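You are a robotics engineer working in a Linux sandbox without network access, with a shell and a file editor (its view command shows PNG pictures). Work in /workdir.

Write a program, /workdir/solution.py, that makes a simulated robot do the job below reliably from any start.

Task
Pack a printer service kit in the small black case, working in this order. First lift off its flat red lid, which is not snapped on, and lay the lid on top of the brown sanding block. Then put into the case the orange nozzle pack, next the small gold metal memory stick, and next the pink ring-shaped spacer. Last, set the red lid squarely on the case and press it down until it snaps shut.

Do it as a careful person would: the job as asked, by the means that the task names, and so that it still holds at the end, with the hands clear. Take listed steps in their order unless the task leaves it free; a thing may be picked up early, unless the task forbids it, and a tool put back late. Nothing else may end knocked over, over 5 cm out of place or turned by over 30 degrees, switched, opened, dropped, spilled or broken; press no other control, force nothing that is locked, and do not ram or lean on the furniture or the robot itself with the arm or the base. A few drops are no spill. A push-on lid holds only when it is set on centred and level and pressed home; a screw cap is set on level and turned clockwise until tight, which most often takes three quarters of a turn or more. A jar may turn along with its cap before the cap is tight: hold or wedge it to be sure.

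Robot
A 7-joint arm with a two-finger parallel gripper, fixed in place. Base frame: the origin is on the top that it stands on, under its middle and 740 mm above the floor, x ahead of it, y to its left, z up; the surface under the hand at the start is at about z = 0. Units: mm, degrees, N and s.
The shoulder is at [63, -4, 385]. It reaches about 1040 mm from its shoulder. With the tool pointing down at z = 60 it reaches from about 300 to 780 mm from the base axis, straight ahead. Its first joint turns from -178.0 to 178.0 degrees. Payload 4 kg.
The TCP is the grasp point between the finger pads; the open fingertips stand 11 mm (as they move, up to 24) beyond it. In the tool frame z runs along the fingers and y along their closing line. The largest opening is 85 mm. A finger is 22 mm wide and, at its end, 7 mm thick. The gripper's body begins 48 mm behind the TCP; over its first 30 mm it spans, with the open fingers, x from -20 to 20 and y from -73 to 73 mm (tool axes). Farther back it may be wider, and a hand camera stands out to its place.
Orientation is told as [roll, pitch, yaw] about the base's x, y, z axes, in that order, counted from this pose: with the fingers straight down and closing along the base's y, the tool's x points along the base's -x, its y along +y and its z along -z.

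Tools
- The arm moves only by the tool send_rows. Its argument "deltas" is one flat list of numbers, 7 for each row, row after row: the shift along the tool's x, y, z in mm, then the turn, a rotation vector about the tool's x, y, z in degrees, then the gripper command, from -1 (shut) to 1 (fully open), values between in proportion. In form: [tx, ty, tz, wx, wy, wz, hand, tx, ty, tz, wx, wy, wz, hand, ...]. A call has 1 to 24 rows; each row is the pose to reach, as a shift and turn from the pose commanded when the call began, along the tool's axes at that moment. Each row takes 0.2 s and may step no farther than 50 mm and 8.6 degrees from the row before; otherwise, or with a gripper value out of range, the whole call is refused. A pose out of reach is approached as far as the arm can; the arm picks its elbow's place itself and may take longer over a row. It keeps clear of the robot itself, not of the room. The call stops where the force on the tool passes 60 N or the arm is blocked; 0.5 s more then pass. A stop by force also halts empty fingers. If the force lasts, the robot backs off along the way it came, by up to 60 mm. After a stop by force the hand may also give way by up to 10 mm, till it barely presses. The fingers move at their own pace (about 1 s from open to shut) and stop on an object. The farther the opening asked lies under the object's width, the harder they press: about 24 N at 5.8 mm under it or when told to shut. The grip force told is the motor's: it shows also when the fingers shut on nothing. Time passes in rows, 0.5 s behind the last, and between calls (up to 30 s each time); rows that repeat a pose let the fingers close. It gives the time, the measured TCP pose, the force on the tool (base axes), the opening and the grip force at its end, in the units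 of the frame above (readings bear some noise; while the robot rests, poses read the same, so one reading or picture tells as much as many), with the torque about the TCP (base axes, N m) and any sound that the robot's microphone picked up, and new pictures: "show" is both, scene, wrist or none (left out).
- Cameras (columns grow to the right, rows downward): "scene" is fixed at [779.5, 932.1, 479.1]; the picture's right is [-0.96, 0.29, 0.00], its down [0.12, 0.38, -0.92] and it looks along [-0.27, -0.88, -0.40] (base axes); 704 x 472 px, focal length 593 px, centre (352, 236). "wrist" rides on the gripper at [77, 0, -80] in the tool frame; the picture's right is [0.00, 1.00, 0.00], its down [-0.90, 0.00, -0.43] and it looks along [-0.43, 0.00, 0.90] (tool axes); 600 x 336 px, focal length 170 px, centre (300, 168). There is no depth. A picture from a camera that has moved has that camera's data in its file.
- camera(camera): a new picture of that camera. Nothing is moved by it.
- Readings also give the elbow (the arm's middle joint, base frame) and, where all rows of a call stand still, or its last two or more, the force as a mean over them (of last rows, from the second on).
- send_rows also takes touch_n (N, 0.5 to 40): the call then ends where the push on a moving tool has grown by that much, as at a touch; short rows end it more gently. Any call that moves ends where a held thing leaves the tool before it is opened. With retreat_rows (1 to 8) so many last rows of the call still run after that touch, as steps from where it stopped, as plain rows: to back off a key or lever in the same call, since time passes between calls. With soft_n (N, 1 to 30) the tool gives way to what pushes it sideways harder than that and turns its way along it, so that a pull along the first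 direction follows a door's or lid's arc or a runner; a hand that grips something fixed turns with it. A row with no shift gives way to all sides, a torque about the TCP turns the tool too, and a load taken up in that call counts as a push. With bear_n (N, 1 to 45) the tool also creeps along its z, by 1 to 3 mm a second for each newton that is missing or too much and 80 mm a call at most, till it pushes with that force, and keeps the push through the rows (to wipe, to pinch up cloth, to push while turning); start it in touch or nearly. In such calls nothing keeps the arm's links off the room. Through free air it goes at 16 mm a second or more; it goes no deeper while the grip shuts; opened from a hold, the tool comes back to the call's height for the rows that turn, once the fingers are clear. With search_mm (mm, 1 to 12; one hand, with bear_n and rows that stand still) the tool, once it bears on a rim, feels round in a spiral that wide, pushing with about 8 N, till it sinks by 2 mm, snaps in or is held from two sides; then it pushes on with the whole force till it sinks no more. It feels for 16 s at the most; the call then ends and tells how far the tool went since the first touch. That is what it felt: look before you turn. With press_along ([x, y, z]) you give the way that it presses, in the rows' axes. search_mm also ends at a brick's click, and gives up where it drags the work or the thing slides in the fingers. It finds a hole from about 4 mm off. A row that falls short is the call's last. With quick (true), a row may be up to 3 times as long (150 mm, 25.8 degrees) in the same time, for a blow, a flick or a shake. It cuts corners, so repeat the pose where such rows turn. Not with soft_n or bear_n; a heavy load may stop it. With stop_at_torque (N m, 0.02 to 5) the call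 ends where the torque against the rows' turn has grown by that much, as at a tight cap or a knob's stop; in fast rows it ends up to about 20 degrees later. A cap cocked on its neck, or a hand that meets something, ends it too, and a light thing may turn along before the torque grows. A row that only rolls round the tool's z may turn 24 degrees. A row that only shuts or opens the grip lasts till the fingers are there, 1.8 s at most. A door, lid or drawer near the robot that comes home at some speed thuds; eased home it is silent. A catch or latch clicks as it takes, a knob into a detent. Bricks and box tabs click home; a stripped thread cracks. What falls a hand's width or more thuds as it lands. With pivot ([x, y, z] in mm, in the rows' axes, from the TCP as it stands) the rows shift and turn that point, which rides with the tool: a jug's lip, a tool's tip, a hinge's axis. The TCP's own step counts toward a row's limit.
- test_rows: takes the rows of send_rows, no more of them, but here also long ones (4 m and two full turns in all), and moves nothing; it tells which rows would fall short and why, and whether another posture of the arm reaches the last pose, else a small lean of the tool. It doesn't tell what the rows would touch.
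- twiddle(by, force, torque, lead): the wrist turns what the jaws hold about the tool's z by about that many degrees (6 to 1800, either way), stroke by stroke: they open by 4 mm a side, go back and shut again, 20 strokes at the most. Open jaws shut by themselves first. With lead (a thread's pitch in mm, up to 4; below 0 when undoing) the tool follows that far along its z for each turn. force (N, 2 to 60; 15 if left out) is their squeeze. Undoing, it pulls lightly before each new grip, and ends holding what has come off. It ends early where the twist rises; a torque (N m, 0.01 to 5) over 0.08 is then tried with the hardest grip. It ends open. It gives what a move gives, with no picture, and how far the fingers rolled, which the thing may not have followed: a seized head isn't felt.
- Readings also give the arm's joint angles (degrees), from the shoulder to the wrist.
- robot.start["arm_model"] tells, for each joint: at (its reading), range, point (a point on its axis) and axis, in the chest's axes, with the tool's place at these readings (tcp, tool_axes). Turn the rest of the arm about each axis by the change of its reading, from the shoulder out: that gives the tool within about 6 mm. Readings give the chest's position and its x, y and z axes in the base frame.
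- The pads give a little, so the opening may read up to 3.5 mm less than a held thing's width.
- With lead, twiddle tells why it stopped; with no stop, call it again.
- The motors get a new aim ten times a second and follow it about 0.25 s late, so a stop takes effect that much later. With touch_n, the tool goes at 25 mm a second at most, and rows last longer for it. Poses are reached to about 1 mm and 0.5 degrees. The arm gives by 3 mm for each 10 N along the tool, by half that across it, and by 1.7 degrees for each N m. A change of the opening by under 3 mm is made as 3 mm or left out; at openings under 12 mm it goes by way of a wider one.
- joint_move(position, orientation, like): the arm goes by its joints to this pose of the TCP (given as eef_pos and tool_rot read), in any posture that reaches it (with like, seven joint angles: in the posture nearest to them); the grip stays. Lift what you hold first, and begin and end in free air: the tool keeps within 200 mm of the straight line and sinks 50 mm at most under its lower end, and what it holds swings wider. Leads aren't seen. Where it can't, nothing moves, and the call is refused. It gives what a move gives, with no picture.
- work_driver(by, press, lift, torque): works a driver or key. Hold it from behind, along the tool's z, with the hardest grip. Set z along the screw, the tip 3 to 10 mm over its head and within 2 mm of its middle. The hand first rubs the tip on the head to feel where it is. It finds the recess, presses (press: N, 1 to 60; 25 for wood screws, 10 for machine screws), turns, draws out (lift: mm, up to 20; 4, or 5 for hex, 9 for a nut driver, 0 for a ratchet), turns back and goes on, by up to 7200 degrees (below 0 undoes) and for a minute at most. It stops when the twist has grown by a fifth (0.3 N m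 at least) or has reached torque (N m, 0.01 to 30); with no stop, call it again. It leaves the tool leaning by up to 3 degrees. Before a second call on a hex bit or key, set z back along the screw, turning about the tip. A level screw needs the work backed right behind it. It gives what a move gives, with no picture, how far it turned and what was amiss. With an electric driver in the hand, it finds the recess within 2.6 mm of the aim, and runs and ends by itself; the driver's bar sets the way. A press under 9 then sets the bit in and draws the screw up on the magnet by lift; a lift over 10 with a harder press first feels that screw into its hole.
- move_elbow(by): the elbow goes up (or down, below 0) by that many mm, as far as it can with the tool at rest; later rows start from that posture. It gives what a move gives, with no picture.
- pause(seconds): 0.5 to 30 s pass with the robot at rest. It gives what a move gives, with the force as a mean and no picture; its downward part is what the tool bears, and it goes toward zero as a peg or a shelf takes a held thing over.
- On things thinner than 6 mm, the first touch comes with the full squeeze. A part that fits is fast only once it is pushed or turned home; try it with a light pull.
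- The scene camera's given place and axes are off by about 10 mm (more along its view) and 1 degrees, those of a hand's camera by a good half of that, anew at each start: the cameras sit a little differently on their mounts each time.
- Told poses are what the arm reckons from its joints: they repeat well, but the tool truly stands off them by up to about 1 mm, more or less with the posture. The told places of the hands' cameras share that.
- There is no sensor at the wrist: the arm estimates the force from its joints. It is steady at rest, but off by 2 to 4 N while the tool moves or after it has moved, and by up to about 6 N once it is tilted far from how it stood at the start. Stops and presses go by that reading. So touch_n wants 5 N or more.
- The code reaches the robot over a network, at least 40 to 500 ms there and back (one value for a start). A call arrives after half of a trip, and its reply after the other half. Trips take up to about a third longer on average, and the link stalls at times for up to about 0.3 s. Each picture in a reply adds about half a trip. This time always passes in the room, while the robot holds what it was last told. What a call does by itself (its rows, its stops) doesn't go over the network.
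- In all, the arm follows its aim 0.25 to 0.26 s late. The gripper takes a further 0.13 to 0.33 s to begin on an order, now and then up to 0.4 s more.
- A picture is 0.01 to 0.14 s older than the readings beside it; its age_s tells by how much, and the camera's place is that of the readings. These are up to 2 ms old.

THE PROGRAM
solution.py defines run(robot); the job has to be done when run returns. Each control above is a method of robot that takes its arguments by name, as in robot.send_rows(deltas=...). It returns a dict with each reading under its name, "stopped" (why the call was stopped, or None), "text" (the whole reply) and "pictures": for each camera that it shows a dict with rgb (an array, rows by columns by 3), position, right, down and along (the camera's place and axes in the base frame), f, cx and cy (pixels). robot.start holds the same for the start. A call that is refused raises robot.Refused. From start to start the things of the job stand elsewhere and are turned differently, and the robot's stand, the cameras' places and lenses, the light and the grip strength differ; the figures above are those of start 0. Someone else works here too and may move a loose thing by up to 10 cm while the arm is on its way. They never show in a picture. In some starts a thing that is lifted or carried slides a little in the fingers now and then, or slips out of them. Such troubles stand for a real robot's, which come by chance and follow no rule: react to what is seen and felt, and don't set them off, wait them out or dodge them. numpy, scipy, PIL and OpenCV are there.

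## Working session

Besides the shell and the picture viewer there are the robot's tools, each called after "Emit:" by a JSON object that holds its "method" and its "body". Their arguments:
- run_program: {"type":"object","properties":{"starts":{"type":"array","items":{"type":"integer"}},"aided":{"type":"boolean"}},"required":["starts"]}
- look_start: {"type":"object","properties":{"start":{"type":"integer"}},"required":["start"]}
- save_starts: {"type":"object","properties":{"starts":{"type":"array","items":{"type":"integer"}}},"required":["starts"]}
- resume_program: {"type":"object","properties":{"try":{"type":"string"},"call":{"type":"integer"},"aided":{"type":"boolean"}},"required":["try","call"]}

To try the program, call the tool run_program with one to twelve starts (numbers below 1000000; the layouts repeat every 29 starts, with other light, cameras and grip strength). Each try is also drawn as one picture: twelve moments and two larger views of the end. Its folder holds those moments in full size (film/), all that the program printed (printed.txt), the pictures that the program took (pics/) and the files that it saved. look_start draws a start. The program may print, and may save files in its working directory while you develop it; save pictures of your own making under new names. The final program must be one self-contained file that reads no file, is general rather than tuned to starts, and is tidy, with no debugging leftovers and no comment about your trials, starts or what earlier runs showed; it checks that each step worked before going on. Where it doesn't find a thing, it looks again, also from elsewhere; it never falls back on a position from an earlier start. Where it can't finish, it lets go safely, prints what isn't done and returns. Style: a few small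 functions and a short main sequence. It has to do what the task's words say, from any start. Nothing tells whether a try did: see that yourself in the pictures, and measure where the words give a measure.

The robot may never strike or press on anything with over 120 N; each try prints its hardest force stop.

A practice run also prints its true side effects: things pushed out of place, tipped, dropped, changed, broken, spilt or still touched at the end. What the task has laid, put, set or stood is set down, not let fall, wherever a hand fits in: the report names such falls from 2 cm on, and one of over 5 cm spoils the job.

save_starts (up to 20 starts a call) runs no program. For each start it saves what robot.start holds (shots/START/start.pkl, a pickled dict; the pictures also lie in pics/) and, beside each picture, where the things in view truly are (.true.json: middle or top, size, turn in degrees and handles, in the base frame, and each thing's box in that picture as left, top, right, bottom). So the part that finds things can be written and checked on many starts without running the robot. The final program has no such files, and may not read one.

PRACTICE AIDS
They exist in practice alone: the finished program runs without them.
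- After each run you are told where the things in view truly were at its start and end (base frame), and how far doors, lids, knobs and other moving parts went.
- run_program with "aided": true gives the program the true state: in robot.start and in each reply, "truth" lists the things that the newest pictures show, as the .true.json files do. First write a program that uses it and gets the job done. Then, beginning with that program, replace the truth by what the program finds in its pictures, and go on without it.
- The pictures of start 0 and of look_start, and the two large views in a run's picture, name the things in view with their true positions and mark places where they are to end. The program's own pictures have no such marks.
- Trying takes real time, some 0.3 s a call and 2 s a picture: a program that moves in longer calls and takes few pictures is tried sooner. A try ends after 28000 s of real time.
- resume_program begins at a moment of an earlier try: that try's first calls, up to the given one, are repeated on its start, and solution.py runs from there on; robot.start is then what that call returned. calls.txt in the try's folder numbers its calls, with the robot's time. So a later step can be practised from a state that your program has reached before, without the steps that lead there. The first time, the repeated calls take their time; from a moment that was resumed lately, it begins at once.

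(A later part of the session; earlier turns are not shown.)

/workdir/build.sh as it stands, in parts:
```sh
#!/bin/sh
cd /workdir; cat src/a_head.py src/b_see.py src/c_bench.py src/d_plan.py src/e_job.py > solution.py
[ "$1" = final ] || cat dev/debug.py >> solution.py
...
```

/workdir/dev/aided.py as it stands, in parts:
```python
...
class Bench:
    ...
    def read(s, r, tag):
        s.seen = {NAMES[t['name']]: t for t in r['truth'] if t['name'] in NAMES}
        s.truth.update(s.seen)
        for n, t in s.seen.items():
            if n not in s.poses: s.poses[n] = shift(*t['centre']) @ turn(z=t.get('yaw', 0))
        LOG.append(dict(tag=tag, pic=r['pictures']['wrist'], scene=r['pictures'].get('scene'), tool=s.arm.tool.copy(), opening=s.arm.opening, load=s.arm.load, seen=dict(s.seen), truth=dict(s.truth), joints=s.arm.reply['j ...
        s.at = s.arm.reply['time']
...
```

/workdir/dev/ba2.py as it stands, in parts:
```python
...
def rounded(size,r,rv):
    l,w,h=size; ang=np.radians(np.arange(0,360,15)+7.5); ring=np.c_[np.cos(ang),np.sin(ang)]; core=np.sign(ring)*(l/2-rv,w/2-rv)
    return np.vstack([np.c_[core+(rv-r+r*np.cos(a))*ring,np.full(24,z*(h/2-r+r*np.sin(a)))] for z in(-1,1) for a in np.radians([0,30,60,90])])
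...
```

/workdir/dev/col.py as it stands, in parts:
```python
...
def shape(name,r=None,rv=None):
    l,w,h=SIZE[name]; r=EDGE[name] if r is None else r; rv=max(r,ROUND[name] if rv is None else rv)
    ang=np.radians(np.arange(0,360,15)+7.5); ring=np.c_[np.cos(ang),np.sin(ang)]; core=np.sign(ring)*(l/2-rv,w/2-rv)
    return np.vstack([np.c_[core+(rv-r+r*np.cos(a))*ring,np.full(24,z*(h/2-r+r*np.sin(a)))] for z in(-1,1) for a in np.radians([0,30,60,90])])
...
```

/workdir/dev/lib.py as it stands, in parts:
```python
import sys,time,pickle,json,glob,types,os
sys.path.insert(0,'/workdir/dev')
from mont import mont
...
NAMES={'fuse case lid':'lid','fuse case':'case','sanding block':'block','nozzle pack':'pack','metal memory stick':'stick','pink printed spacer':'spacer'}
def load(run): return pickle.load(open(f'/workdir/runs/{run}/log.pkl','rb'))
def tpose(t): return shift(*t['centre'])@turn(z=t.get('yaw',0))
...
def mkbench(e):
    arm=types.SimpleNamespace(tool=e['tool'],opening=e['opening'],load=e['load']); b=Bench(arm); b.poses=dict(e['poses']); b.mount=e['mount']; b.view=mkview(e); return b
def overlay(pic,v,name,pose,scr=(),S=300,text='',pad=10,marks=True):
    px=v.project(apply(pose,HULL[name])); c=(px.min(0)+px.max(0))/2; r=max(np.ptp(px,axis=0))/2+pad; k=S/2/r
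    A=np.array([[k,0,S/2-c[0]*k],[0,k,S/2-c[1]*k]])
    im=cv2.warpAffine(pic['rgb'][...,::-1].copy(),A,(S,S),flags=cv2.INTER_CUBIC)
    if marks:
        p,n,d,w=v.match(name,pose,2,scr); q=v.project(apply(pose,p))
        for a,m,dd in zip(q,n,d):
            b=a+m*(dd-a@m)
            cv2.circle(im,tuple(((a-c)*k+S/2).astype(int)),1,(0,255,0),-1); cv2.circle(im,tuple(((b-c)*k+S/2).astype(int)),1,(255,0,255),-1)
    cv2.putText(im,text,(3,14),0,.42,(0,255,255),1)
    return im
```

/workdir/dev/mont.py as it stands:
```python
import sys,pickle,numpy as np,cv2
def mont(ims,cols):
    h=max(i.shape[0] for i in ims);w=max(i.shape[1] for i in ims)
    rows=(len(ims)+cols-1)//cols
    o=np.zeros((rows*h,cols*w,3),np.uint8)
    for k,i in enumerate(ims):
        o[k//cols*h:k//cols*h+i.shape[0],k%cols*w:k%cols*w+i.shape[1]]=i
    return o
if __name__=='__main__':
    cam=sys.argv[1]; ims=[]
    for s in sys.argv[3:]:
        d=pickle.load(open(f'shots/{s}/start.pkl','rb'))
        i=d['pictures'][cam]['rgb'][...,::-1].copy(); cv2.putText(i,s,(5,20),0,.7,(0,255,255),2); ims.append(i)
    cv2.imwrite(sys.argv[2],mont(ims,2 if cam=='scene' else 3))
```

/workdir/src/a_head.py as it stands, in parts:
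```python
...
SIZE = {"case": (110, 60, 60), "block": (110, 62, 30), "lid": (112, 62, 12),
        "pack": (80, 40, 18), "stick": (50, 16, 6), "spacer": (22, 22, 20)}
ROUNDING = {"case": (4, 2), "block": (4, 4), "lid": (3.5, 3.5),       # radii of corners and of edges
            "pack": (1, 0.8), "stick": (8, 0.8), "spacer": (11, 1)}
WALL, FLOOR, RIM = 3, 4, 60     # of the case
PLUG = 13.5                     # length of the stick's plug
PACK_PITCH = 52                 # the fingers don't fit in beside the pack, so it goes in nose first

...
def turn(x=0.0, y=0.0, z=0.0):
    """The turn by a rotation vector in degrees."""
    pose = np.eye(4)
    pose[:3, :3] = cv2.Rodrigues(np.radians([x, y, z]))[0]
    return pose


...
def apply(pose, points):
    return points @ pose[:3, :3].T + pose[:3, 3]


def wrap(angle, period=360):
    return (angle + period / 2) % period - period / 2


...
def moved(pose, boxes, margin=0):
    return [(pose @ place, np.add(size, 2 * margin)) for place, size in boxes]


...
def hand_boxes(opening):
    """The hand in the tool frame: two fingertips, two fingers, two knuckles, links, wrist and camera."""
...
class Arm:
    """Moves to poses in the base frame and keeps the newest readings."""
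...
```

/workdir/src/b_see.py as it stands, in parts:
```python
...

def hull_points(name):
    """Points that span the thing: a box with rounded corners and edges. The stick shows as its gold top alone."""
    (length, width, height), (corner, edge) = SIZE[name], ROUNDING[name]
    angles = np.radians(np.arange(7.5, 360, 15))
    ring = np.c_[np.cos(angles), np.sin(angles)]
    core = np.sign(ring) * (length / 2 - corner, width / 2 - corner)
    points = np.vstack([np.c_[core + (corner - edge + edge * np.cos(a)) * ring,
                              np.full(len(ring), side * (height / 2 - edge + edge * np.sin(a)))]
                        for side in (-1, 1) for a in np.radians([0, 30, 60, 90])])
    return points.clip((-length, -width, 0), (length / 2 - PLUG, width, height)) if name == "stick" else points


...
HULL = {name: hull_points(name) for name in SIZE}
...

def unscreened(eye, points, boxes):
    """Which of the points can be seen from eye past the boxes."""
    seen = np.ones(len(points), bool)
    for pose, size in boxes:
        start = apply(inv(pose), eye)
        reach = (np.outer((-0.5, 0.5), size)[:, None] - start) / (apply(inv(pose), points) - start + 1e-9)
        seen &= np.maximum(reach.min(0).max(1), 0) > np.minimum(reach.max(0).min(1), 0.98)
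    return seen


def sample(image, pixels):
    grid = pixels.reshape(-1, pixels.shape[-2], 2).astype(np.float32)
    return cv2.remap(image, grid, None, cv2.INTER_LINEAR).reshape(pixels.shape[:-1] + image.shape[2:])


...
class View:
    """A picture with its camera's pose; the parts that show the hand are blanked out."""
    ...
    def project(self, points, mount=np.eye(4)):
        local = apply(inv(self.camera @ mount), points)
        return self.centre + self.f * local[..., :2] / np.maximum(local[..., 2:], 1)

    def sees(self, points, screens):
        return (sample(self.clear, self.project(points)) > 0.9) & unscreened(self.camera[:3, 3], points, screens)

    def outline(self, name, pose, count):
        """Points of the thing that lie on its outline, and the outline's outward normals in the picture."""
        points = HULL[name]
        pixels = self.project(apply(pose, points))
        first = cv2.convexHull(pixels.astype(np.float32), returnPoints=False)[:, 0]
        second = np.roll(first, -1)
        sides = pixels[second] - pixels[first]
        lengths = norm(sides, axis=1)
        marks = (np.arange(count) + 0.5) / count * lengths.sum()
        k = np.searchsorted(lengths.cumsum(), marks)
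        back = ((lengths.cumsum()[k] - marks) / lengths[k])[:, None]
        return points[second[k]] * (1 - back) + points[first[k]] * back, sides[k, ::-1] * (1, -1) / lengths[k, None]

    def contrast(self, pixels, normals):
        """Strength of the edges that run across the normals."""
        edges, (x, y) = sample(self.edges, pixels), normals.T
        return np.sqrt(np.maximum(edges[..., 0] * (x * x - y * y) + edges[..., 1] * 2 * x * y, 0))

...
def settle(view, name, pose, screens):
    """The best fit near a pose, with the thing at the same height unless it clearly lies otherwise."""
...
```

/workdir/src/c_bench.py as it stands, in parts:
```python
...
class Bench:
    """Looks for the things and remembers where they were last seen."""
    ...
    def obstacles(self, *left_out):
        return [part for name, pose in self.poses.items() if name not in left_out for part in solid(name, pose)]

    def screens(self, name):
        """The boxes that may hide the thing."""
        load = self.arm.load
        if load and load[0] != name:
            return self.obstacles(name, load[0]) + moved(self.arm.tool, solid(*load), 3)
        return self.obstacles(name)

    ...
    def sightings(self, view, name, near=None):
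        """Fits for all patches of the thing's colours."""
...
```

View /tmp/a.png

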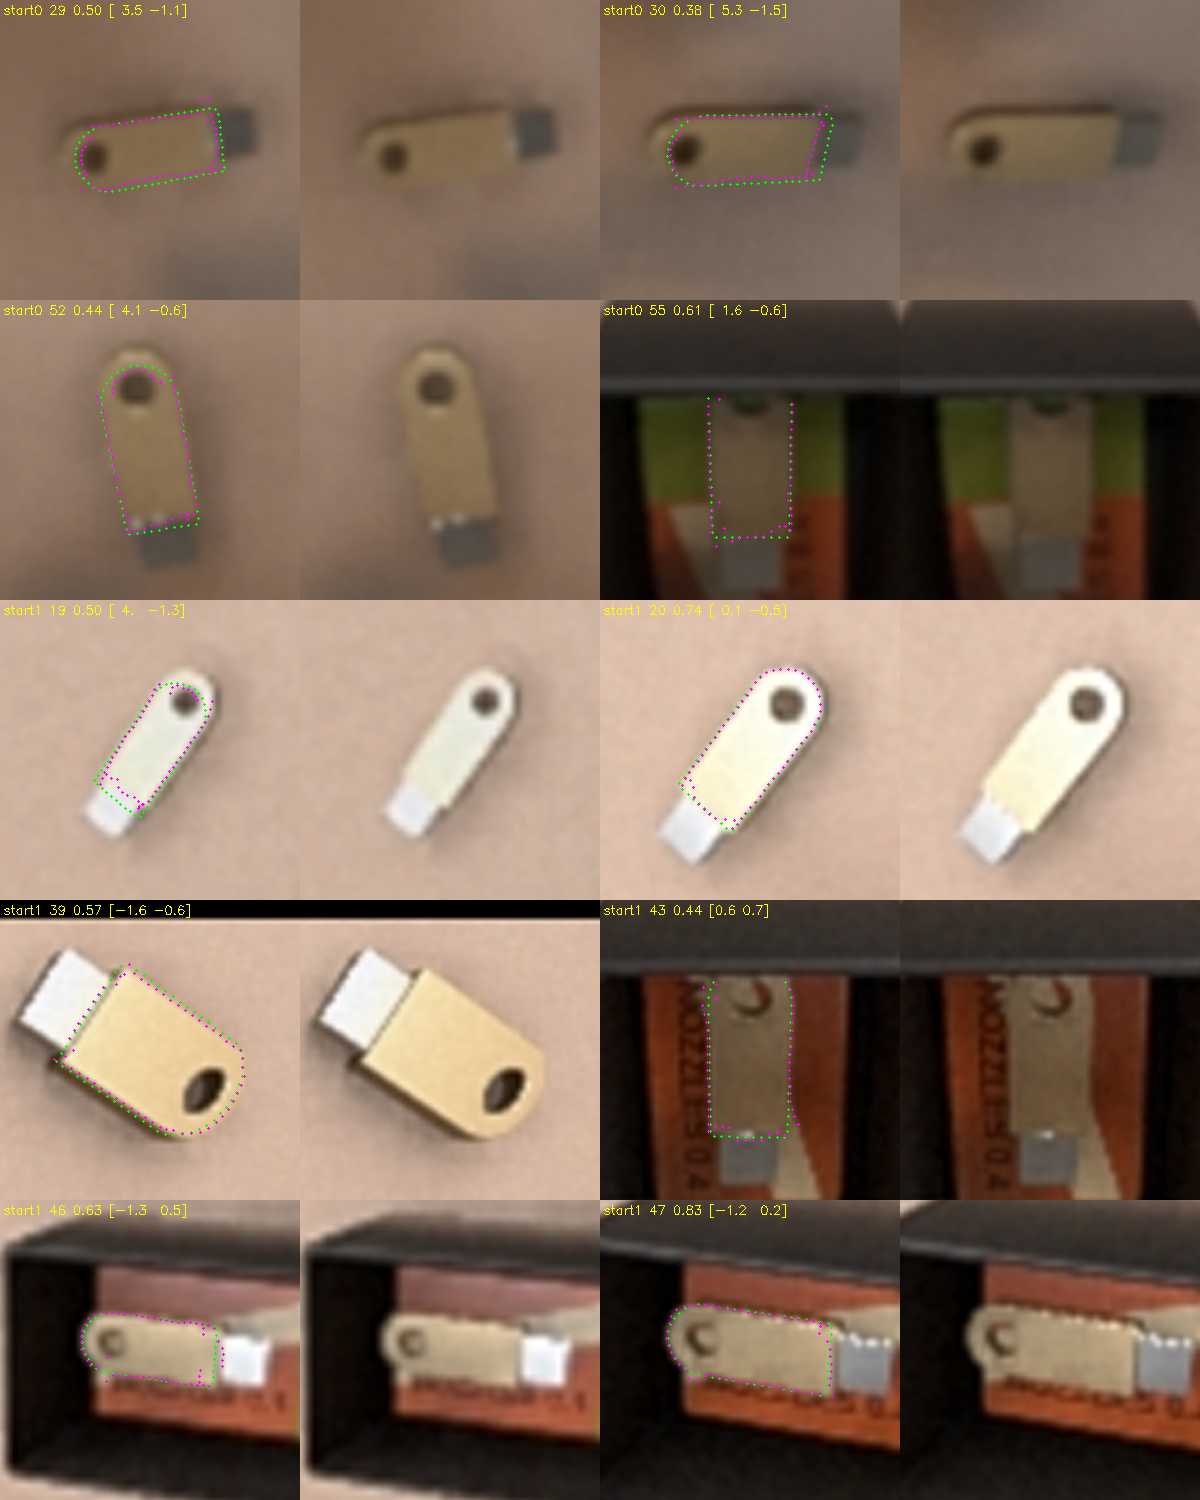

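```bash
cd /workdir; cat > /tmp/t.py <<'E'
import sys; sys.path.insert(0,'/workdir/dev')
from lib import *
ims=[]
for run,ks in (('012_start0',(52,)),('012_start1',(20,39,40,47))):
    L=load(run)
    for k in ks:
        e=L[k]; b=mkbench(e); t=e['truth']['stick']; T=tpose(t)
        X,Y=np.meshgrid(np.arange(-32,32,.1),np.arange(-14,14,.1)); P=np.dstack([X,Y,np.full_like(X,3)])
        im=cv2.remap(e['pic']['rgb'][...,::-1].copy(),b.view.project(apply(T,P)).astype(np.float32),None,cv2.INTER_CUBIC)
        for x in range(-30,31,5): cv2.line(im,(320+x*10,0),(320+x*10,12),(0,255,0)); cv2.putText(im,str(x),(310+x*10,25),0,.35,(0,255,0))
        for y in range(-10,11,2): cv2.line(im,(0,140+y*10),(12,140+y*10),(0,255,0))
        ims.append(im)
cv2.imwrite('/tmp/a.png',mont(ims,2))
E
python3 /tmp/t.py
```

```text
(no output)
```

View /tmp/a.png

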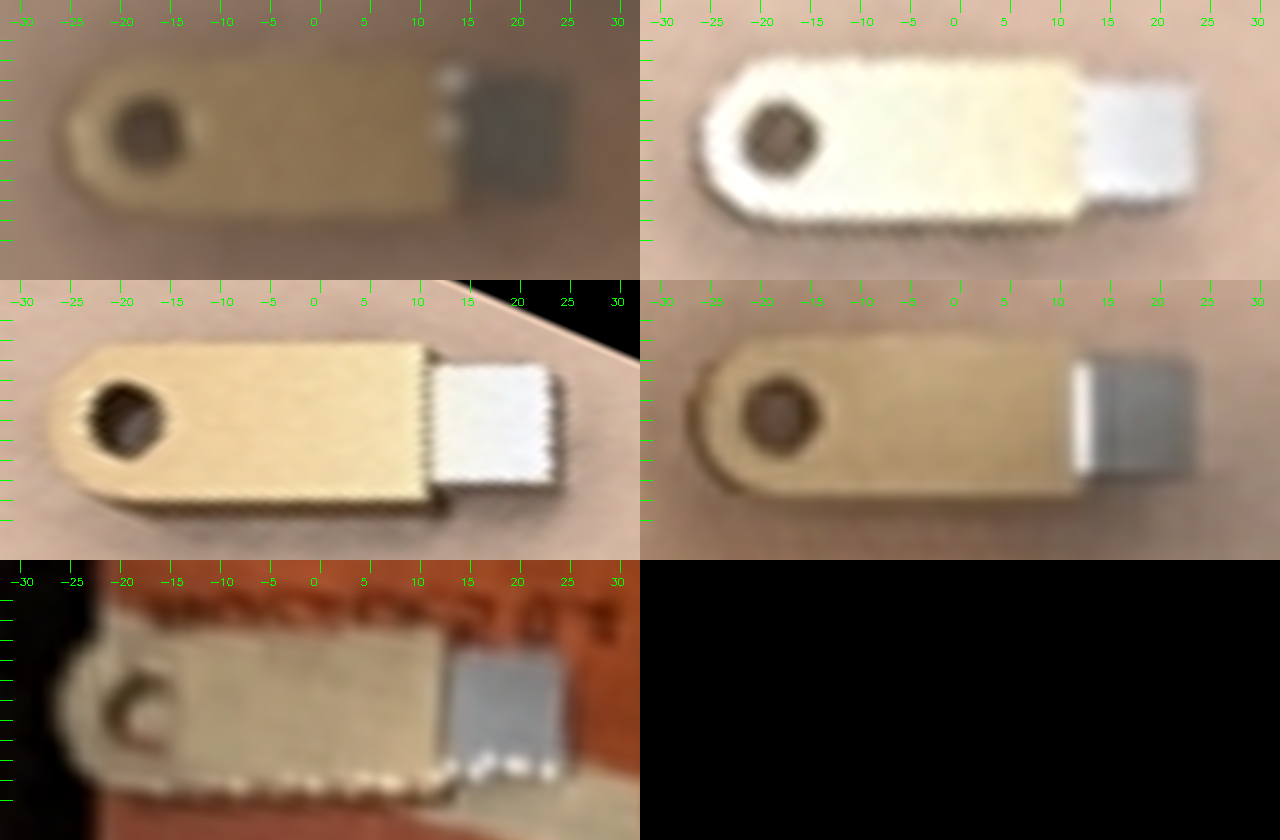

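```bash
cd /workdir; python3 - <<'E'
p='src/b_see.py'; s=open(p).read()
old=s[s.index("def hull_points"):s.index("def unscreened")]
new='''def rounded(size, corner, edge):
    """Points that span a box with rounded corners and edges."""
    angles = np.radians(np.arange(7.5, 360, 15))
    ring = np.c_[np.cos(angles), np.sin(angles)]
    core = np.sign(ring) * (np.array(size[:2]) / 2 - corner)
    return np.vstack([np.c_[core + (corner - edge + edge * np.cos(a)) * ring,
                            np.full(len(ring), side * (size[2] / 2 - edge + edge * np.sin(a)))]
                      for side in (-1, 1) for a in np.radians([0, 30, 60, 90])])


def top_points(points):
    """Points spread over the top face of a shape."""
    low, high = points.min(0), points.max(0)
    return np.array([(low + high) / 2 + (high - low) * (share * np.cos(a), share * np.sin(a), 0.5)
                     for share in (0.28, 0.4) for a in np.radians(range(0, 360, 24))])


# Each thing as the convex parts whose outlines show; the stick as its gold top, its eye and its plug.
PARTS = {name: [rounded(SIZE[name], *radii)] for name, radii in ROUNDING.items()}
PARTS["stick"] = [np.minimum(rounded((50, 16, 0), 8, 0) + (0, 0, 3), 13),
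                  *[rounded((7.2, 7.2, 0), 3.6, 0) + (-17, 0, 3)] * 2,
                  rounded((12, 12, 0), 0.5, 0) + (19, 0, 2)]
TOP = {name: top_points(parts[0]) for name, parts in PARTS.items()}


'''
s=s.replace(old,new)
old=s[s.index("        points = HULL[name]\n"):s.index("    def contrast")]
new='''        loops = [points[cv2.convexHull(self.project(apply(pose, points)).astype(np.float32), returnPoints=False)[:, 0]]
                 for points in PARTS[name]]
        starts, ends = np.vstack(loops), np.vstack([np.roll(loop, -1, 0) for loop in loops])
        sides = self.project(apply(pose, ends)) - self.project(apply(pose, starts))
        lengths = norm(sides, axis=1)
        marks = (np.arange(count) + 0.5) / count * lengths.sum()
        k = np.searchsorted(lengths.cumsum(), marks)
        back = ((lengths.cumsum()[k] - marks) / lengths[k])[:, None]
        return ends[k] * (1 - back) + starts[k] * back, sides[k, ::-1] * (1, -1) / lengths[k, None]

'''
s=s.replace(old,new)
open(p,'w').write(s)
p='src/a_head.py'; s=open(p).read()
s=s.replace('''"pack": (1, 0.8), "stick": (8, 0.8), "spacer": (11, 1)}''','''"pack": (1, 0.8), "spacer": (11, 1)}''').replace("PLUG = 13.5                     # length of the stick's plug\n","")
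open(p,'w').write(s)
p='dev/lib.py'; s=open(p).read()
s=s.replace("HULL[name]","np.vstack(PARTS[name])")
open(p,'w').write(s)
E
cat > /tmp/t.py <<'E'
import sys; sys.path.insert(0,'/workdir/dev')
from lib import *
ims=[]
for run,ks in (('012_start0',(20,22,29,30,52,55)),('012_start1',(19,20,39,43,46,47))):
    L=load(run)
    for k in ks:
        e=L[k]; b=mkbench(e); t=e['truth']['stick']; T=tpose(t)
        f=settle(b.view,'stick',T,b.screens('stick'))
        ims.append(overlay(e['pic'],b.view,'stick',f.pose,b.screens('stick'),text=f"{run[4:]} {k} {f.score:.2f} {(inv(T)@f.pose)[:2,3].round(1)}",pad=8))
cv2.imwrite('/tmp/a.png',mont(ims,4))
E
python3 /tmp/t.py
```

```text
(no output)
```

View /tmp/a.png

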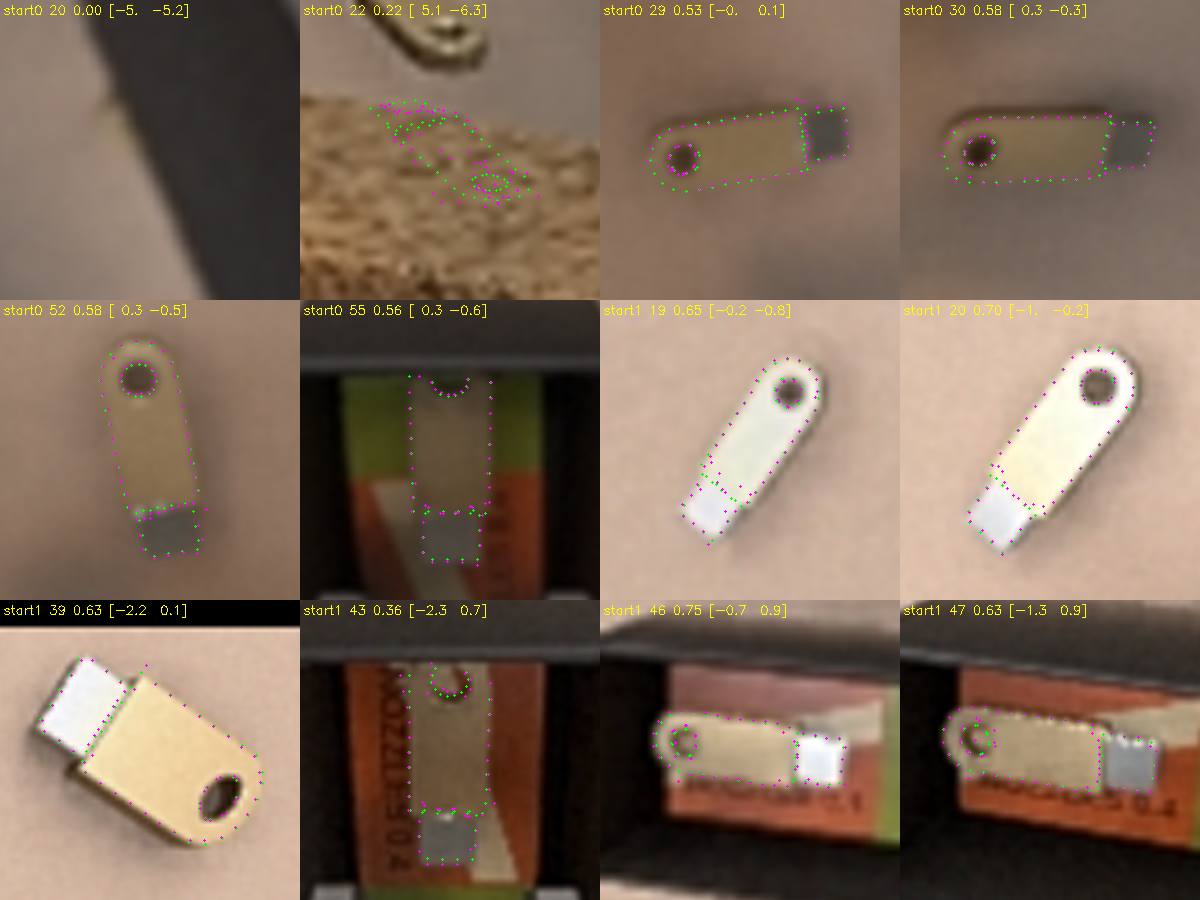

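```bash
cd /workdir; cat > dev/cands.py <<'E'
from lib import *
def rot(T):
    D={t['name']:t for t in T}
    for n,y in (('pink printed cube',116),('steel tweezers',166),('cross screwdriver',-178),('spare build plate',180),('green printed cube',-143),('grey printed bracket',-32)):
        if n in D and 'yaw' in D[n]: return wrap(D[n]['yaw']-y)
def one(s):
    d=pickle.load(open(f'/workdir/shots/{s}/start.pkl','rb')); arm=Arm(types.SimpleNamespace(start=d)); out=[]
    T=sum((json.load(open(f'/workdir/shots/{s}/pics/000_{c}.true.json'))['things'] for c in('scene','wrist')),[]); r=rot(T)
    truth={NAMES[t['name']]:tpose(t) for t in T if t['name'] in NAMES}
    for cam in ('scene','wrist'):
        v=View(d['pictures'][cam],hand=moved(arm.tool,hand_boxes(85)[:7],1) if cam=='wrist' else ())
        b=Bench(arm)
        for name in ('lid','block','pack','stick','spacer'):
            for f in b.sightings(v,name):
                p=f.pose[:3,3]; a=np.radians(range(0,360,10)); op=[]
                for R in (50,80,120,170):
                    ring=np.c_[p[0]+R*np.cos(a),p[1]+R*np.sin(a),0*a]; ok=v.sees(ring,b.obstacles()); op.append(sample(v.masks['table'],v.project(ring))[ok].mean() if ok.any() else 0)
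                out.append(dict(s=s,cam=cam,name=name,score=f.score,bare=f.bare,op=op,true=norm((p-truth[name][:3,3])[:2])<55,p=apply(turn(z=-r),p),pose=f.pose))
            b.poses[name]=truth[name]
            if name=='lid': b.poses['case']=truth['case']
    return out
if __name__=='__main__':
    from multiprocessing import Pool
    with Pool(2) as p: R=sum(p.map(one,range(40)),[])
    pickle.dump(R,open('/tmp/c.pkl','wb'))
E
cd dev; time OMP_NUM_THREADS=1 python3 cands.py; cat > /tmp/t.py <<'E'
import pickle,numpy as np
R=pickle.load(open('/tmp/c.pkl','rb'))
q=lambda a:np.percentile(a,[0,10,50,90,100]).round(2).tolist() if len(a) else None
for name in ('lid','block','pack','stick','spacer'):
  for cam in ('scene','wrist'):
    X=[r for r in R if r['name']==name and r['cam']==cam]
    T=[max([r for r in X if r['true'] and r['s']==s],key=lambda r:r['score']) for s in {r['s'] for r in X if r['true']}]
    F=[r for r in X if not r['true'] and r['score']>.3]; B=[r for r in F if r['p'][1]<-200]
    print(name,cam,'true',len(T),q([r['score'] for r in T]),'open',q([np.mean(r['op']) for r in T]),'| false',len(F),q([r['score'] for r in F]),'back',len(B),q([np.mean(r['op']) for r in B]))
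E
python3 /tmp/t.py
```

```text
multiprocessing.pool.RemoteTraceback: 
"""
Traceback (most recent call last):
  File "/workdir/dev/cands.py", line 18, in one
    out.append(dict(s=s,cam=cam,name=name,score=f.score,bare=f.bare,op=op,true=norm((p-truth[name][:3,3])[:2])<55,p=apply(turn(z=-r),p),pose=f.pose))
                                                                                                                                 ^^
TypeError: bad operand type for unary -: 'NoneType'
"""

The above exception was the direct cause of the following exception:

Traceback (most recent call last):
  File "/workdir/dev/cands.py", line 24, in <module>
    with Pool(2) as p: R=sum(p.map(one,range(40)),[])
                             ~~~~~^^^^^^^^^^^^^^^
TypeError: bad operand type for unary -: 'NoneType'

real	0m34.732s
user	0m59.810s
sys	0m0.326s
Traceback (most recent call last):
  File "/tmp/t.py", line 2, in <module>
    R=pickle.load(open('/tmp/c.pkl','rb'))
                  ~~~~^^^^^^^^^^^^^^^^^^^
FileNotFoundError: [Errno 2] No such file or directory: '/tmp/c.pkl'
```

```bash
cd /workdir/dev; python3 - <<'E'
import json
for s in range(29):
    o=[]
    for ss in (s,s+29):
        try: T=sum((json.load(open(f'/workdir/shots/{ss}/pics/000_{c}.true.json'))['things'] for c in('scene','wrist')),[])
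        except: continue
        o+=[t for t in T if t['name'] in('sponge','microfibre cloth','spare build plate','ruler','pink printed cube','steel tweezers')]
    print(s,{t['name'][:6]:(t['centre'][:2],t.get('yaw')) for t in o})
E
```

```text
0 {'sponge': ([250.0, 100.0], None), 'steel ': ([434.0, -80.0], 166.0), 'pink p': ([588.0, -88.0], 116.0)}
1 {'steel ': ([434.0, -30.0], 166.0), 'pink p': ([588.0, -38.0], 116.0), 'sponge': ([250.0, 150.0], None)}
2 {'sponge': ([250.0, 150.0], None), 'steel ': ([434.0, -30.0], 166.0), 'pink p': ([588.0, -38.0], 116.0), 'spare ': ([750.0, 140.0], 180.0)}
3 {'sponge': ([283.0, -71.0], None), 'pink p': ([389.0, -443.0], 71.0), 'steel ': ([285.0, -328.0], 121.0), 'ruler': ([555.0, -506.0], 135.0), 'spare ': ([629.0, -431.0], 135.0)}
4 {'sponge': ([283.0, -71.0], None)}
5 {'steel ': ([434.0, 20.0], 166.0), 'pink p': ([588.0, 12.0], 116.0), 'sponge': ([250.0, 200.0], None), 'spare ': ([750.0, 190.0], 180.0)}
6 {'pink p': ([588.0, 12.0], 116.0), 'steel ': ([434.0, 20.0], 166.0)}
7 {'sponge': ([250.0, 150.0], None), 'pink p': ([588.0, -38.0], 116.0), 'steel ': ([434.0, -30.0], 166.0)}
8 {'steel ': ([20.0, -434.0], 76.0), 'pink p': ([12.0, -588.0], 26.0), 'sponge': ([200.0, -250.0], None)}
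9 {'steel ': ([434.0, -30.0], 166.0), 'pink p': ([588.0, -38.0], 116.0)}
10 {'steel ': ([434.0, -30.0], 166.0), 'pink p': ([588.0, -38.0], 116.0), 'sponge': ([250.0, 150.0], None)}
11 {'sponge': ([250.0, 100.0], None)}
12 {'pink p': ([588.0, -88.0], 116.0), 'steel ': ([434.0, -80.0], 166.0)}
13 {'pink p': ([588.0, -38.0], 116.0), 'steel ': ([434.0, -30.0], 166.0)}
14 {'sponge': ([250.0, 200.0], None), 'steel ': ([434.0, 20.0], 166.0), 'pink p': ([588.0, 12.0], 116.0), 'spare ': ([750.0, 190.0], 180.0)}
15 {'sponge': ([250.0, 150.0], None)}
16 {'sponge': ([250.0, 200.0], None), 'steel ': ([434.0, 20.0], 166.0), 'pink p': ([588.0, 12.0], 116.0), 'microf': ([23.0, 105.0], None)}
17 {'sponge': ([250.0, 150.0], None)}
18 {'sponge': ([250.0, 150.0], None), 'steel ': ([434.0, -30.0], 166.0)}
19 {'sponge': ([250.0, 200.0], None), 'steel ': ([434.0, 20.0], 166.0), 'pink p': ([588.0, 12.0], 116.0)}
20 {'sponge': ([200.0, 150.0], None)}
21 {'sponge': ([250.0, 200.0], None), 'steel ': ([434.0, 20.0], 166.0)}
22 {'sponge': ([247.0, -106.0], None)}
23 {'sponge': ([250.0, 150.0], None), 'pink p': ([588.0, -38.0], 116.0), 'steel ': ([434.0, -30.0], 166.0), 'spare ': ([750.0, 140.0], 180.0), 'ruler': ([750.0, 35.0], 180.0)}
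24 {'sponge': ([200.0, 200.0], None)}
25 {'sponge': ([150.0, -200.0], None), 'spare ': ([140.0, -700.0], 90.0)}
26 {'steel ': ([434.0, -30.0], 166.0), 'pink p': ([588.0, -38.0], 116.0), 'sponge': ([250.0, 150.0], None)}
27 {'pink p': ([588.0, 12.0], 116.0), 'steel ': ([434.0, 20.0], 166.0), 'ruler': ([750.0, 85.0], 180.0)}
28 {'sponge': ([250.0, 150.0], None), 'steel ': ([434.0, -30.0], 166.0), 'pink p': ([588.0, -38.0], 116.0)}
```

```bash
cd /workdir/dev; python3 - <<'E'
s=open('cands.py').read()
s=s.replace("r=rot(T)","r={3:-45,4:-45,22:-45,8:-90,25:-90}.get(s%29,0)")
open('cands.py','w').write(s)
E
time OMP_NUM_THREADS=1 python3 cands.py;  python3 /tmp/t.py
```

```text
lid scene true 40 [0.67, 0.76, 0.92, 0.98, 0.99] open [0.28, 0.37, 0.48, 0.53, 0.62] | false 68 [0.31, 0.32, 0.41, 0.57, 0.6] back 32 [0.04, 0.06, 0.13, 0.31, 0.47]
lid wrist true 40 [0.52, 0.72, 0.88, 0.96, 0.99] open [0.34, 0.39, 0.49, 0.58, 0.66] | false 24 [0.3, 0.31, 0.36, 0.49, 0.56] back 9 [0.16, 0.17, 0.21, 0.35, 0.44]
block scene true 35 [0.42, 0.49, 0.64, 0.81, 0.85] open [0.12, 0.19, 0.42, 0.55, 0.59] | false 24 [0.31, 0.32, 0.36, 0.44, 0.52] back 1 [0.14, 0.14, 0.14, 0.14, 0.14]
block wrist true 35 [0.32, 0.46, 0.67, 0.76, 0.81] open [0.37, 0.43, 0.57, 0.67, 0.73] | false 2 [0.33, 0.33, 0.34, 0.34, 0.34] back 0 None
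pack scene true 37 [0.42, 0.72, 0.88, 0.94, 0.98] open [0.46, 0.54, 0.65, 0.75, 0.79] | false 164 [0.3, 0.32, 0.36, 0.51, 0.88] back 46 [0.0, 0.01, 0.05, 0.18, 0.41]
pack wrist true 35 [0.57, 0.72, 0.81, 0.91, 0.97] open [0.35, 0.55, 0.65, 0.76, 0.81] | false 78 [0.3, 0.32, 0.44, 0.88, 0.95] back 11 [0.0, 0.0, 0.02, 0.09, 0.13]
stick scene true 38 [0.4, 0.5, 0.6, 0.69, 0.74] open [0.54, 0.61, 0.75, 0.9, 0.94] | false 375 [0.3, 0.32, 0.42, 0.62, 0.83] back 208 [0.0, 0.01, 0.03, 0.14, 0.56]
stick wrist true 30 [0.45, 0.53, 0.64, 0.72, 0.81] open [0.68, 0.76, 0.82, 0.91, 0.94] | false 223 [0.3, 0.31, 0.35, 0.46, 0.61] back 82 [0.0, 0.0, 0.06, 0.16, 0.49]
spacer scene true 40 [0.36, 0.51, 0.93, 0.99, 0.99] open [0.43, 0.61, 0.77, 0.87, 0.96] | false 84 [0.3, 0.32, 0.46, 0.63, 0.77] back 1 [0.06, 0.06, 0.06, 0.06, 0.06]
spacer wrist true 36 [0.57, 0.71, 0.94, 0.98, 0.99] open [0.62, 0.76, 0.82, 0.89, 0.95] | false 78 [0.3, 0.34, 0.44, 0.61, 0.79] back 1 [0.25, 0.25, 0.25, 0.25, 0.25]
real	1m55.898s
user	3m48.524s
sys	0m0.675s
```

```bash
cd /workdir/dev; cat > /tmp/t.py <<'E'
import sys; sys.path.insert(0,'/workdir/dev')
from lib import *
R=pickle.load(open('/tmp/c.pkl','rb'))
F=[r for r in R if not r['true'] and r['score']>.35 and np.mean(r['op'])>.3]
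F.sort(key=lambda r:-(r['score']+(r['p'][1]<-200)))
import collections
print(collections.Counter(r['name'] for r in F))
ims=[];seen=set()
for r in F:
    key=(r['name'],r['s'],r['cam'],*(r['p'][:2]//40))
    if key in seen: continue
    seen.add(key)
    d=pickle.load(open(f"/workdir/shots/{r['s']}/start.pkl",'rb')); pic=d['pictures'][r['cam']]
    ims.append(overlay(pic,View(pic),r['name'],r['pose'],S=200,pad=25,text=f"{r['name'][:3]} {r['score']:.2f} {np.mean(r['op']):.2f} {r['p'][0]:.0f},{r['p'][1]:.0f}"))
    if len(ims)==42: break
cv2.imwrite('/tmp/a.png',mont(ims,7))
E
python3 /tmp/t.py
```

```text
Counter({'spacer': 98, 'stick': 61, 'pack': 35, 'lid': 29, 'block': 3})
```

View /tmp/a.png

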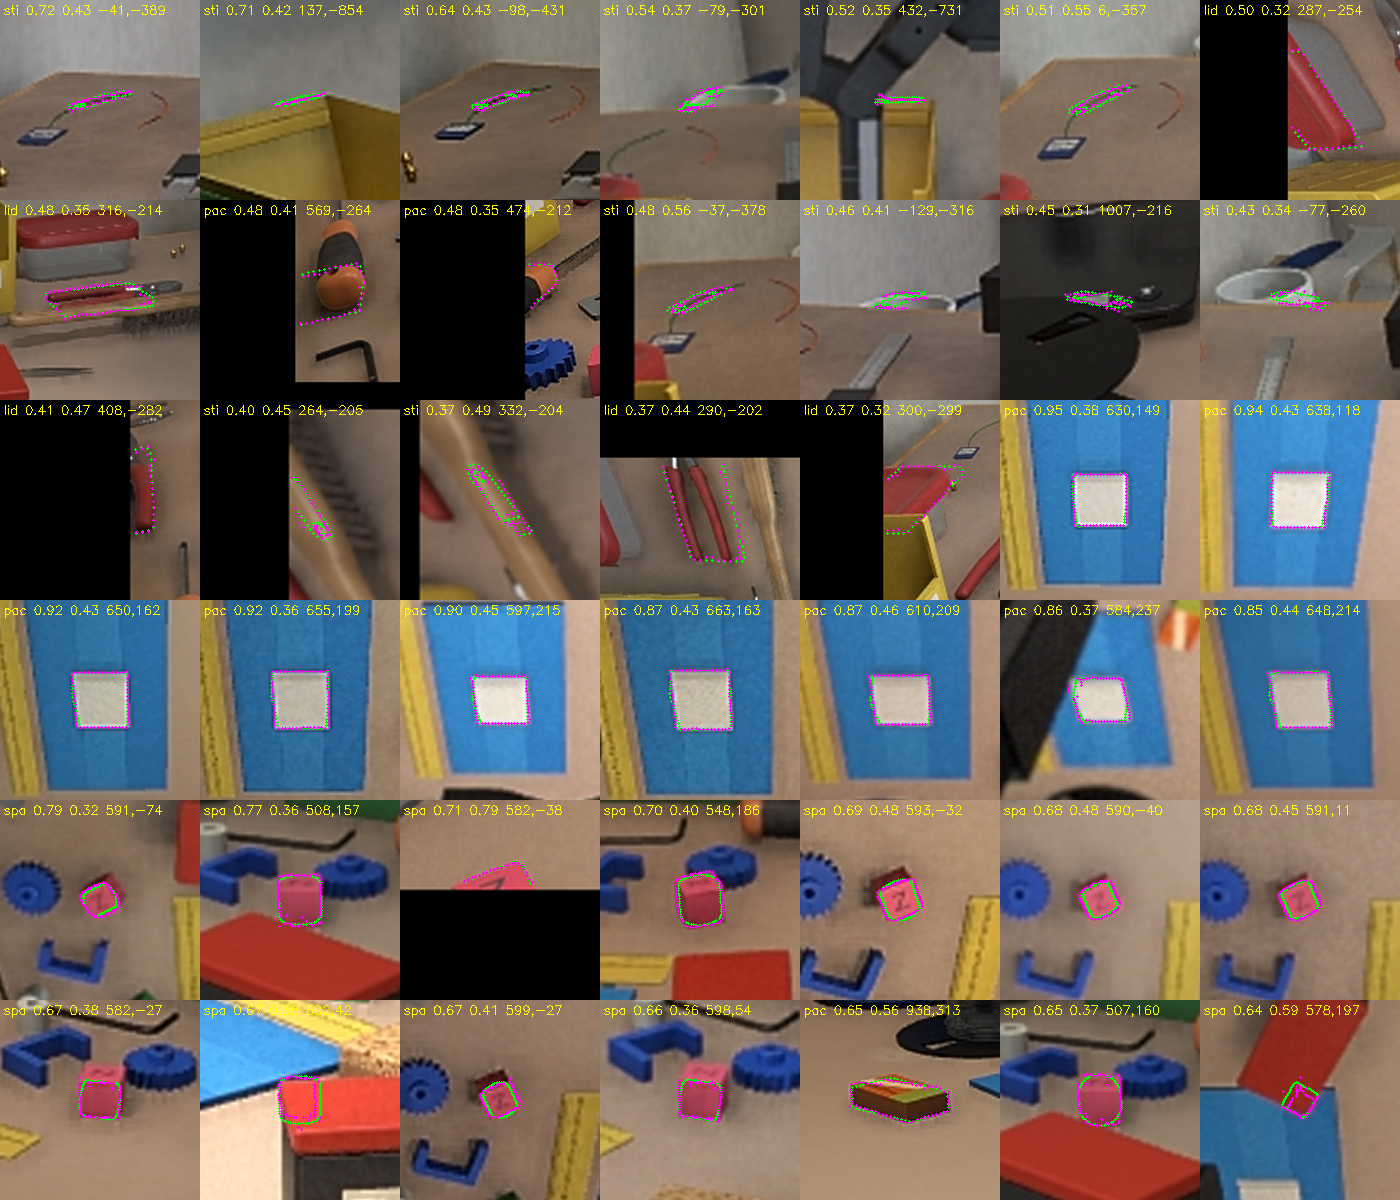

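```bash
cd /workdir; cat > /tmp/t.py <<'E'
import sys; sys.path.insert(0,'/workdir/dev')
from lib import *
ims=[]
for run,ks in (('012_start0',(33,34,56,57,58,59)),('012_start1',(23,24,48,49,50,51))):
    L=load(run)
    for k in ks:
        e=L[k]; b=mkbench(e); t=e['truth']['spacer']; T=tpose(t)
        f=settle(b.view,'spacer',T,b.screens('spacer'))
        ims.append(overlay(e['pic'],b.view,'spacer',f.pose,b.screens('spacer'),text=f"{run[4:]} {k} {f.score:.2f} {(inv(T)@f.pose)[:2,3].round(1)}",pad=8))
        if k in (34,56,24,48):
            X,Y=np.meshgrid(np.arange(-15,15,.1),np.arange(-15,15,.1)); P=np.dstack([X,Y,np.full_like(X,10)])
            im=cv2.remap(e['pic']['rgb'][...,::-1].copy(),b.view.project(apply(f.pose,P)).astype(np.float32),None,cv2.INTER_CUBIC)
            for r in (4,11): cv2.circle(im,(150,150),r*10,(0,255,0))
            ims.append(im)
cv2.imwrite('/tmp/a.png',mont(ims,4))
E
python3 /tmp/t.py
```

```text
(no output)
```

View /tmp/a.png

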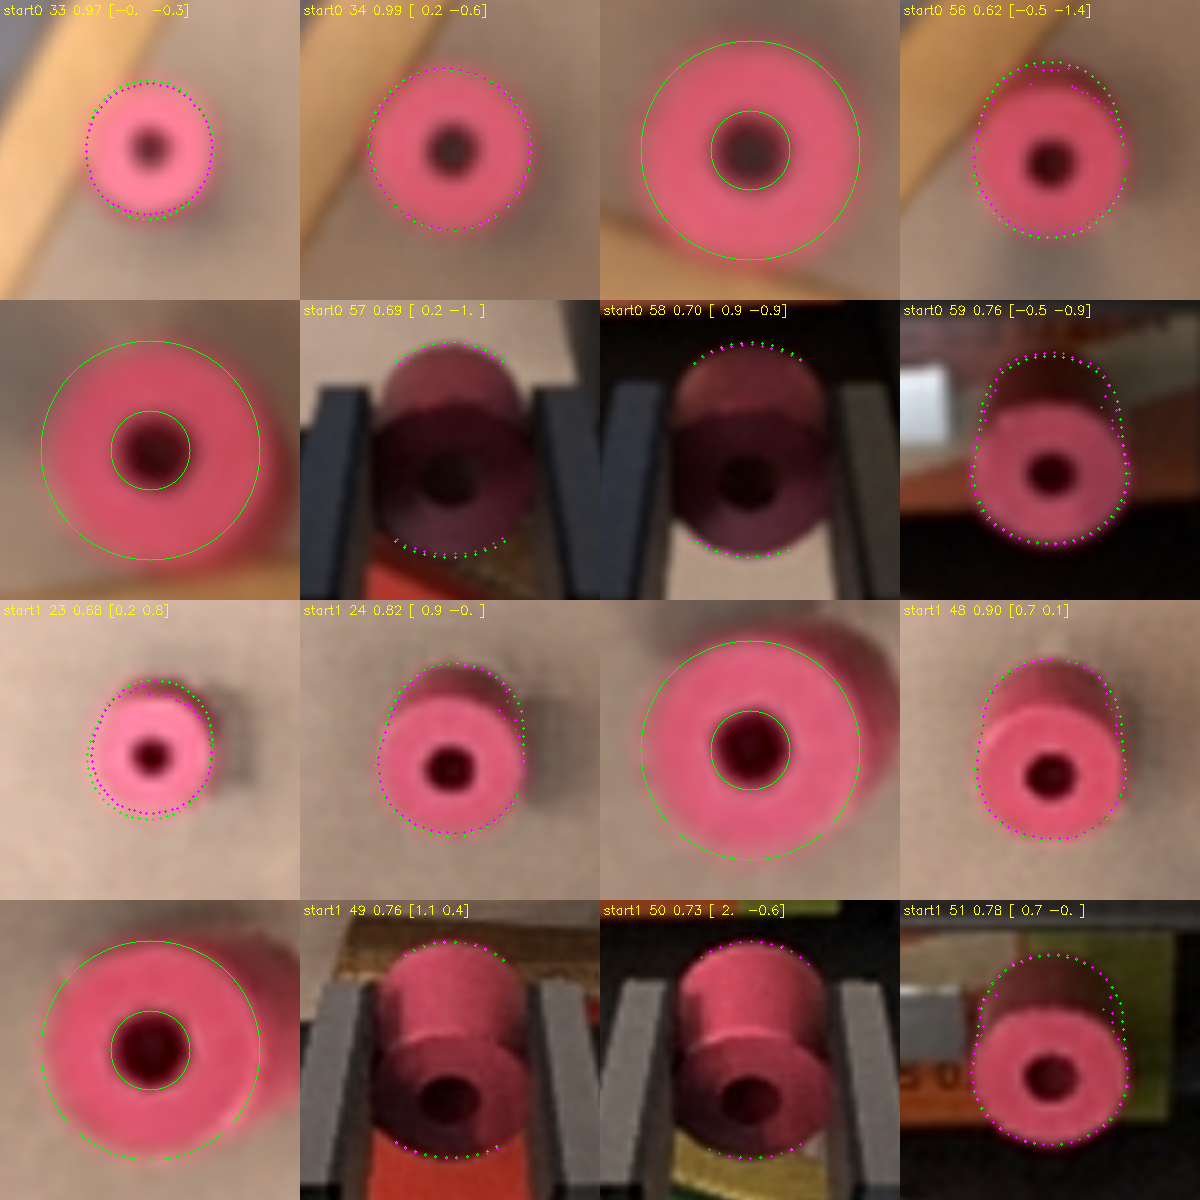

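```bash
cd /workdir; grep -B8 -A6 "pack slipped" runs/012_start0/events.txt | cut -c1-230;  grep -B8 -A12 "missed the pack" runs/012_start1/events.txt | cut -c1-200
```

```text
185 fit pack 0.88 [-0.8, -1.7, 1.1] moved 1
185 grip pack (40, 60, 0.0, array([775., 203.,  32.]), 37)
187 #99 send_rows [774.5, 204.7, 107.7] [7, 60, -6, 80, -57, 11, 80] w59.8 F[0.2, -3.1, 0.6] None None
188 #100 send_rows [775.6, 202.6, 107.6] [7, 60, -6, 79, -56, 11, 80] w59.8 F[1.1, -3.0, -0.5] None None
192 #101 send_rows [774.9, 203.5, 32.1] [1, 70, -18, 77, -54, 2, 87] w59.8 F[0.8, -2.1, 1.0] None None
194 #102 send_rows [775.2, 203.5, 32.0] [2, 70, -16, 76, -54, 3, 86] w39.5 F[-0.8, -0.4, 0.9] None None
196 #103 send_rows [774.5, 204.0, 129.9] [9, 58, -2, 79, -56, 15, 77] w39.9 F[1.3, -1.5, 0.3] None None
197 #104 send_rows [775.0, 203.2, 132.1] [9, 58, -2, 79, -56, 15, 77] w0.0 F[1.4, -3.3, -0.2] stopped in row 1: the held thing left the tool; the commanded pose is now the measured one None
197 RETRY the pack slipped out
198 #105 send_rows [775.0, 203.3, 131.9] [9, 58, -2, 79, -56, 15, 77] w8.0 F[1.4, -3.4, -0.3] None None
pic 44 wrist
pic 45 scene
204 #108 joint_move [665.3, 279.1, 154.1] [22, 51, 0, 81, -12, 29, 19] w8.0 F[0.8, -1.3, 0.0] None None
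208 #109 joint_move [645.5, 249.9, 230.5] [34, 44, 0, 82, 33, 44, -40] w8.0 F[-0.7, -1.4, -0.1] None None
pic 46 wrist
101 #65 send_rows [666.0, 435.2, 106.8] [51, 67, 3, 66, 59, 40, -107] w60.0 F[-0.7, 0.8, -0.8] None None
pic 29 wrist
101 fit pack 0.83 [1.1, 1.2, 1.6] moved 1
101 grip pack (40, 60, 0.0, array([667., 437.,  28.]), 43)
102 #67 send_rows [665.9, 435.2, 106.6] [51, 67, 3, 66, 60, 40, -107] w60.0 F[-0.9, 0.7, -1.1] None None
103 #68 send_rows [666.3, 436.9, 107.0] [51, 67, 3, 66, 60, 39, -108] w60.0 F[-0.2, 0.2, -0.9] None None
108 #69 send_rows [666.5, 436.9, 27.8] [53, 76, 7, 63, 62, 35, -114] w60.0 F[-1.9, 1.6, -0.7] None None
110 #70 send_rows [666.8, 436.8, 28.0] [53, 76, 7, 63, 61, 35, -114] w0.0 F[-0.9, 1.1, -1.1] None None
110 RETRY the fingers missed the pack
111 #71 send_rows [666.8, 436.7, 27.9] [53, 76, 7, 63, 61, 35, -114] w8.1 F[-0.9, 1.0, -1.0] None None
113 #72 send_rows [666.5, 436.2, 110.2] [51, 66, 3, 67, 60, 39, -107] w8.1 F[0.0, 1.2, -2.0] None None
113 grip pack (40, 48, 1.0, array([667., 437.,  28.]), 43)
115 #73 send_rows [666.7, 436.5, 110.4] [51, 66, 3, 66, 60, 39, -107] w48.1 F[0.1, 1.3, -1.8] None None
116 #74 joint_move [666.7, 436.7, 109.1] [51, 67, 2, 66, 61, 39, -108] w48.1 F[-0.5, 1.0, -1.0] None None
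pic 30 wrist
116 fit pack 0.71 [-0.3, 0.6, 0.0] moved 79
116 grip pack (40, 60, 0.7, array([621., 371.,  25.]), 50)
117 #76 send_rows [666.2, 436.7, 109.2] [51, 67, 2, 66, 61, 40, -108] w60.0 F[0.7, 1.6, -1.9] None None
118 #77 send_rows [666.3, 436.7, 128.5] [51, 65, 2, 67, 60, 41, -106] w60.0 F[-0.6, 1.8, -0.9] None None
119 #78 send_rows [667.1, 436.6, 148.8] [50, 63, 1, 67, 59, 42, -104] w60.0 F[-1.6, 0.4, -1.7] None None
122 #79 joint_move [620.8, 371.2, 145.5] [52, 57, 1, 91, 89, 40, -137] w60.0 F[-0.6, 1.7, -1.3] None None
```

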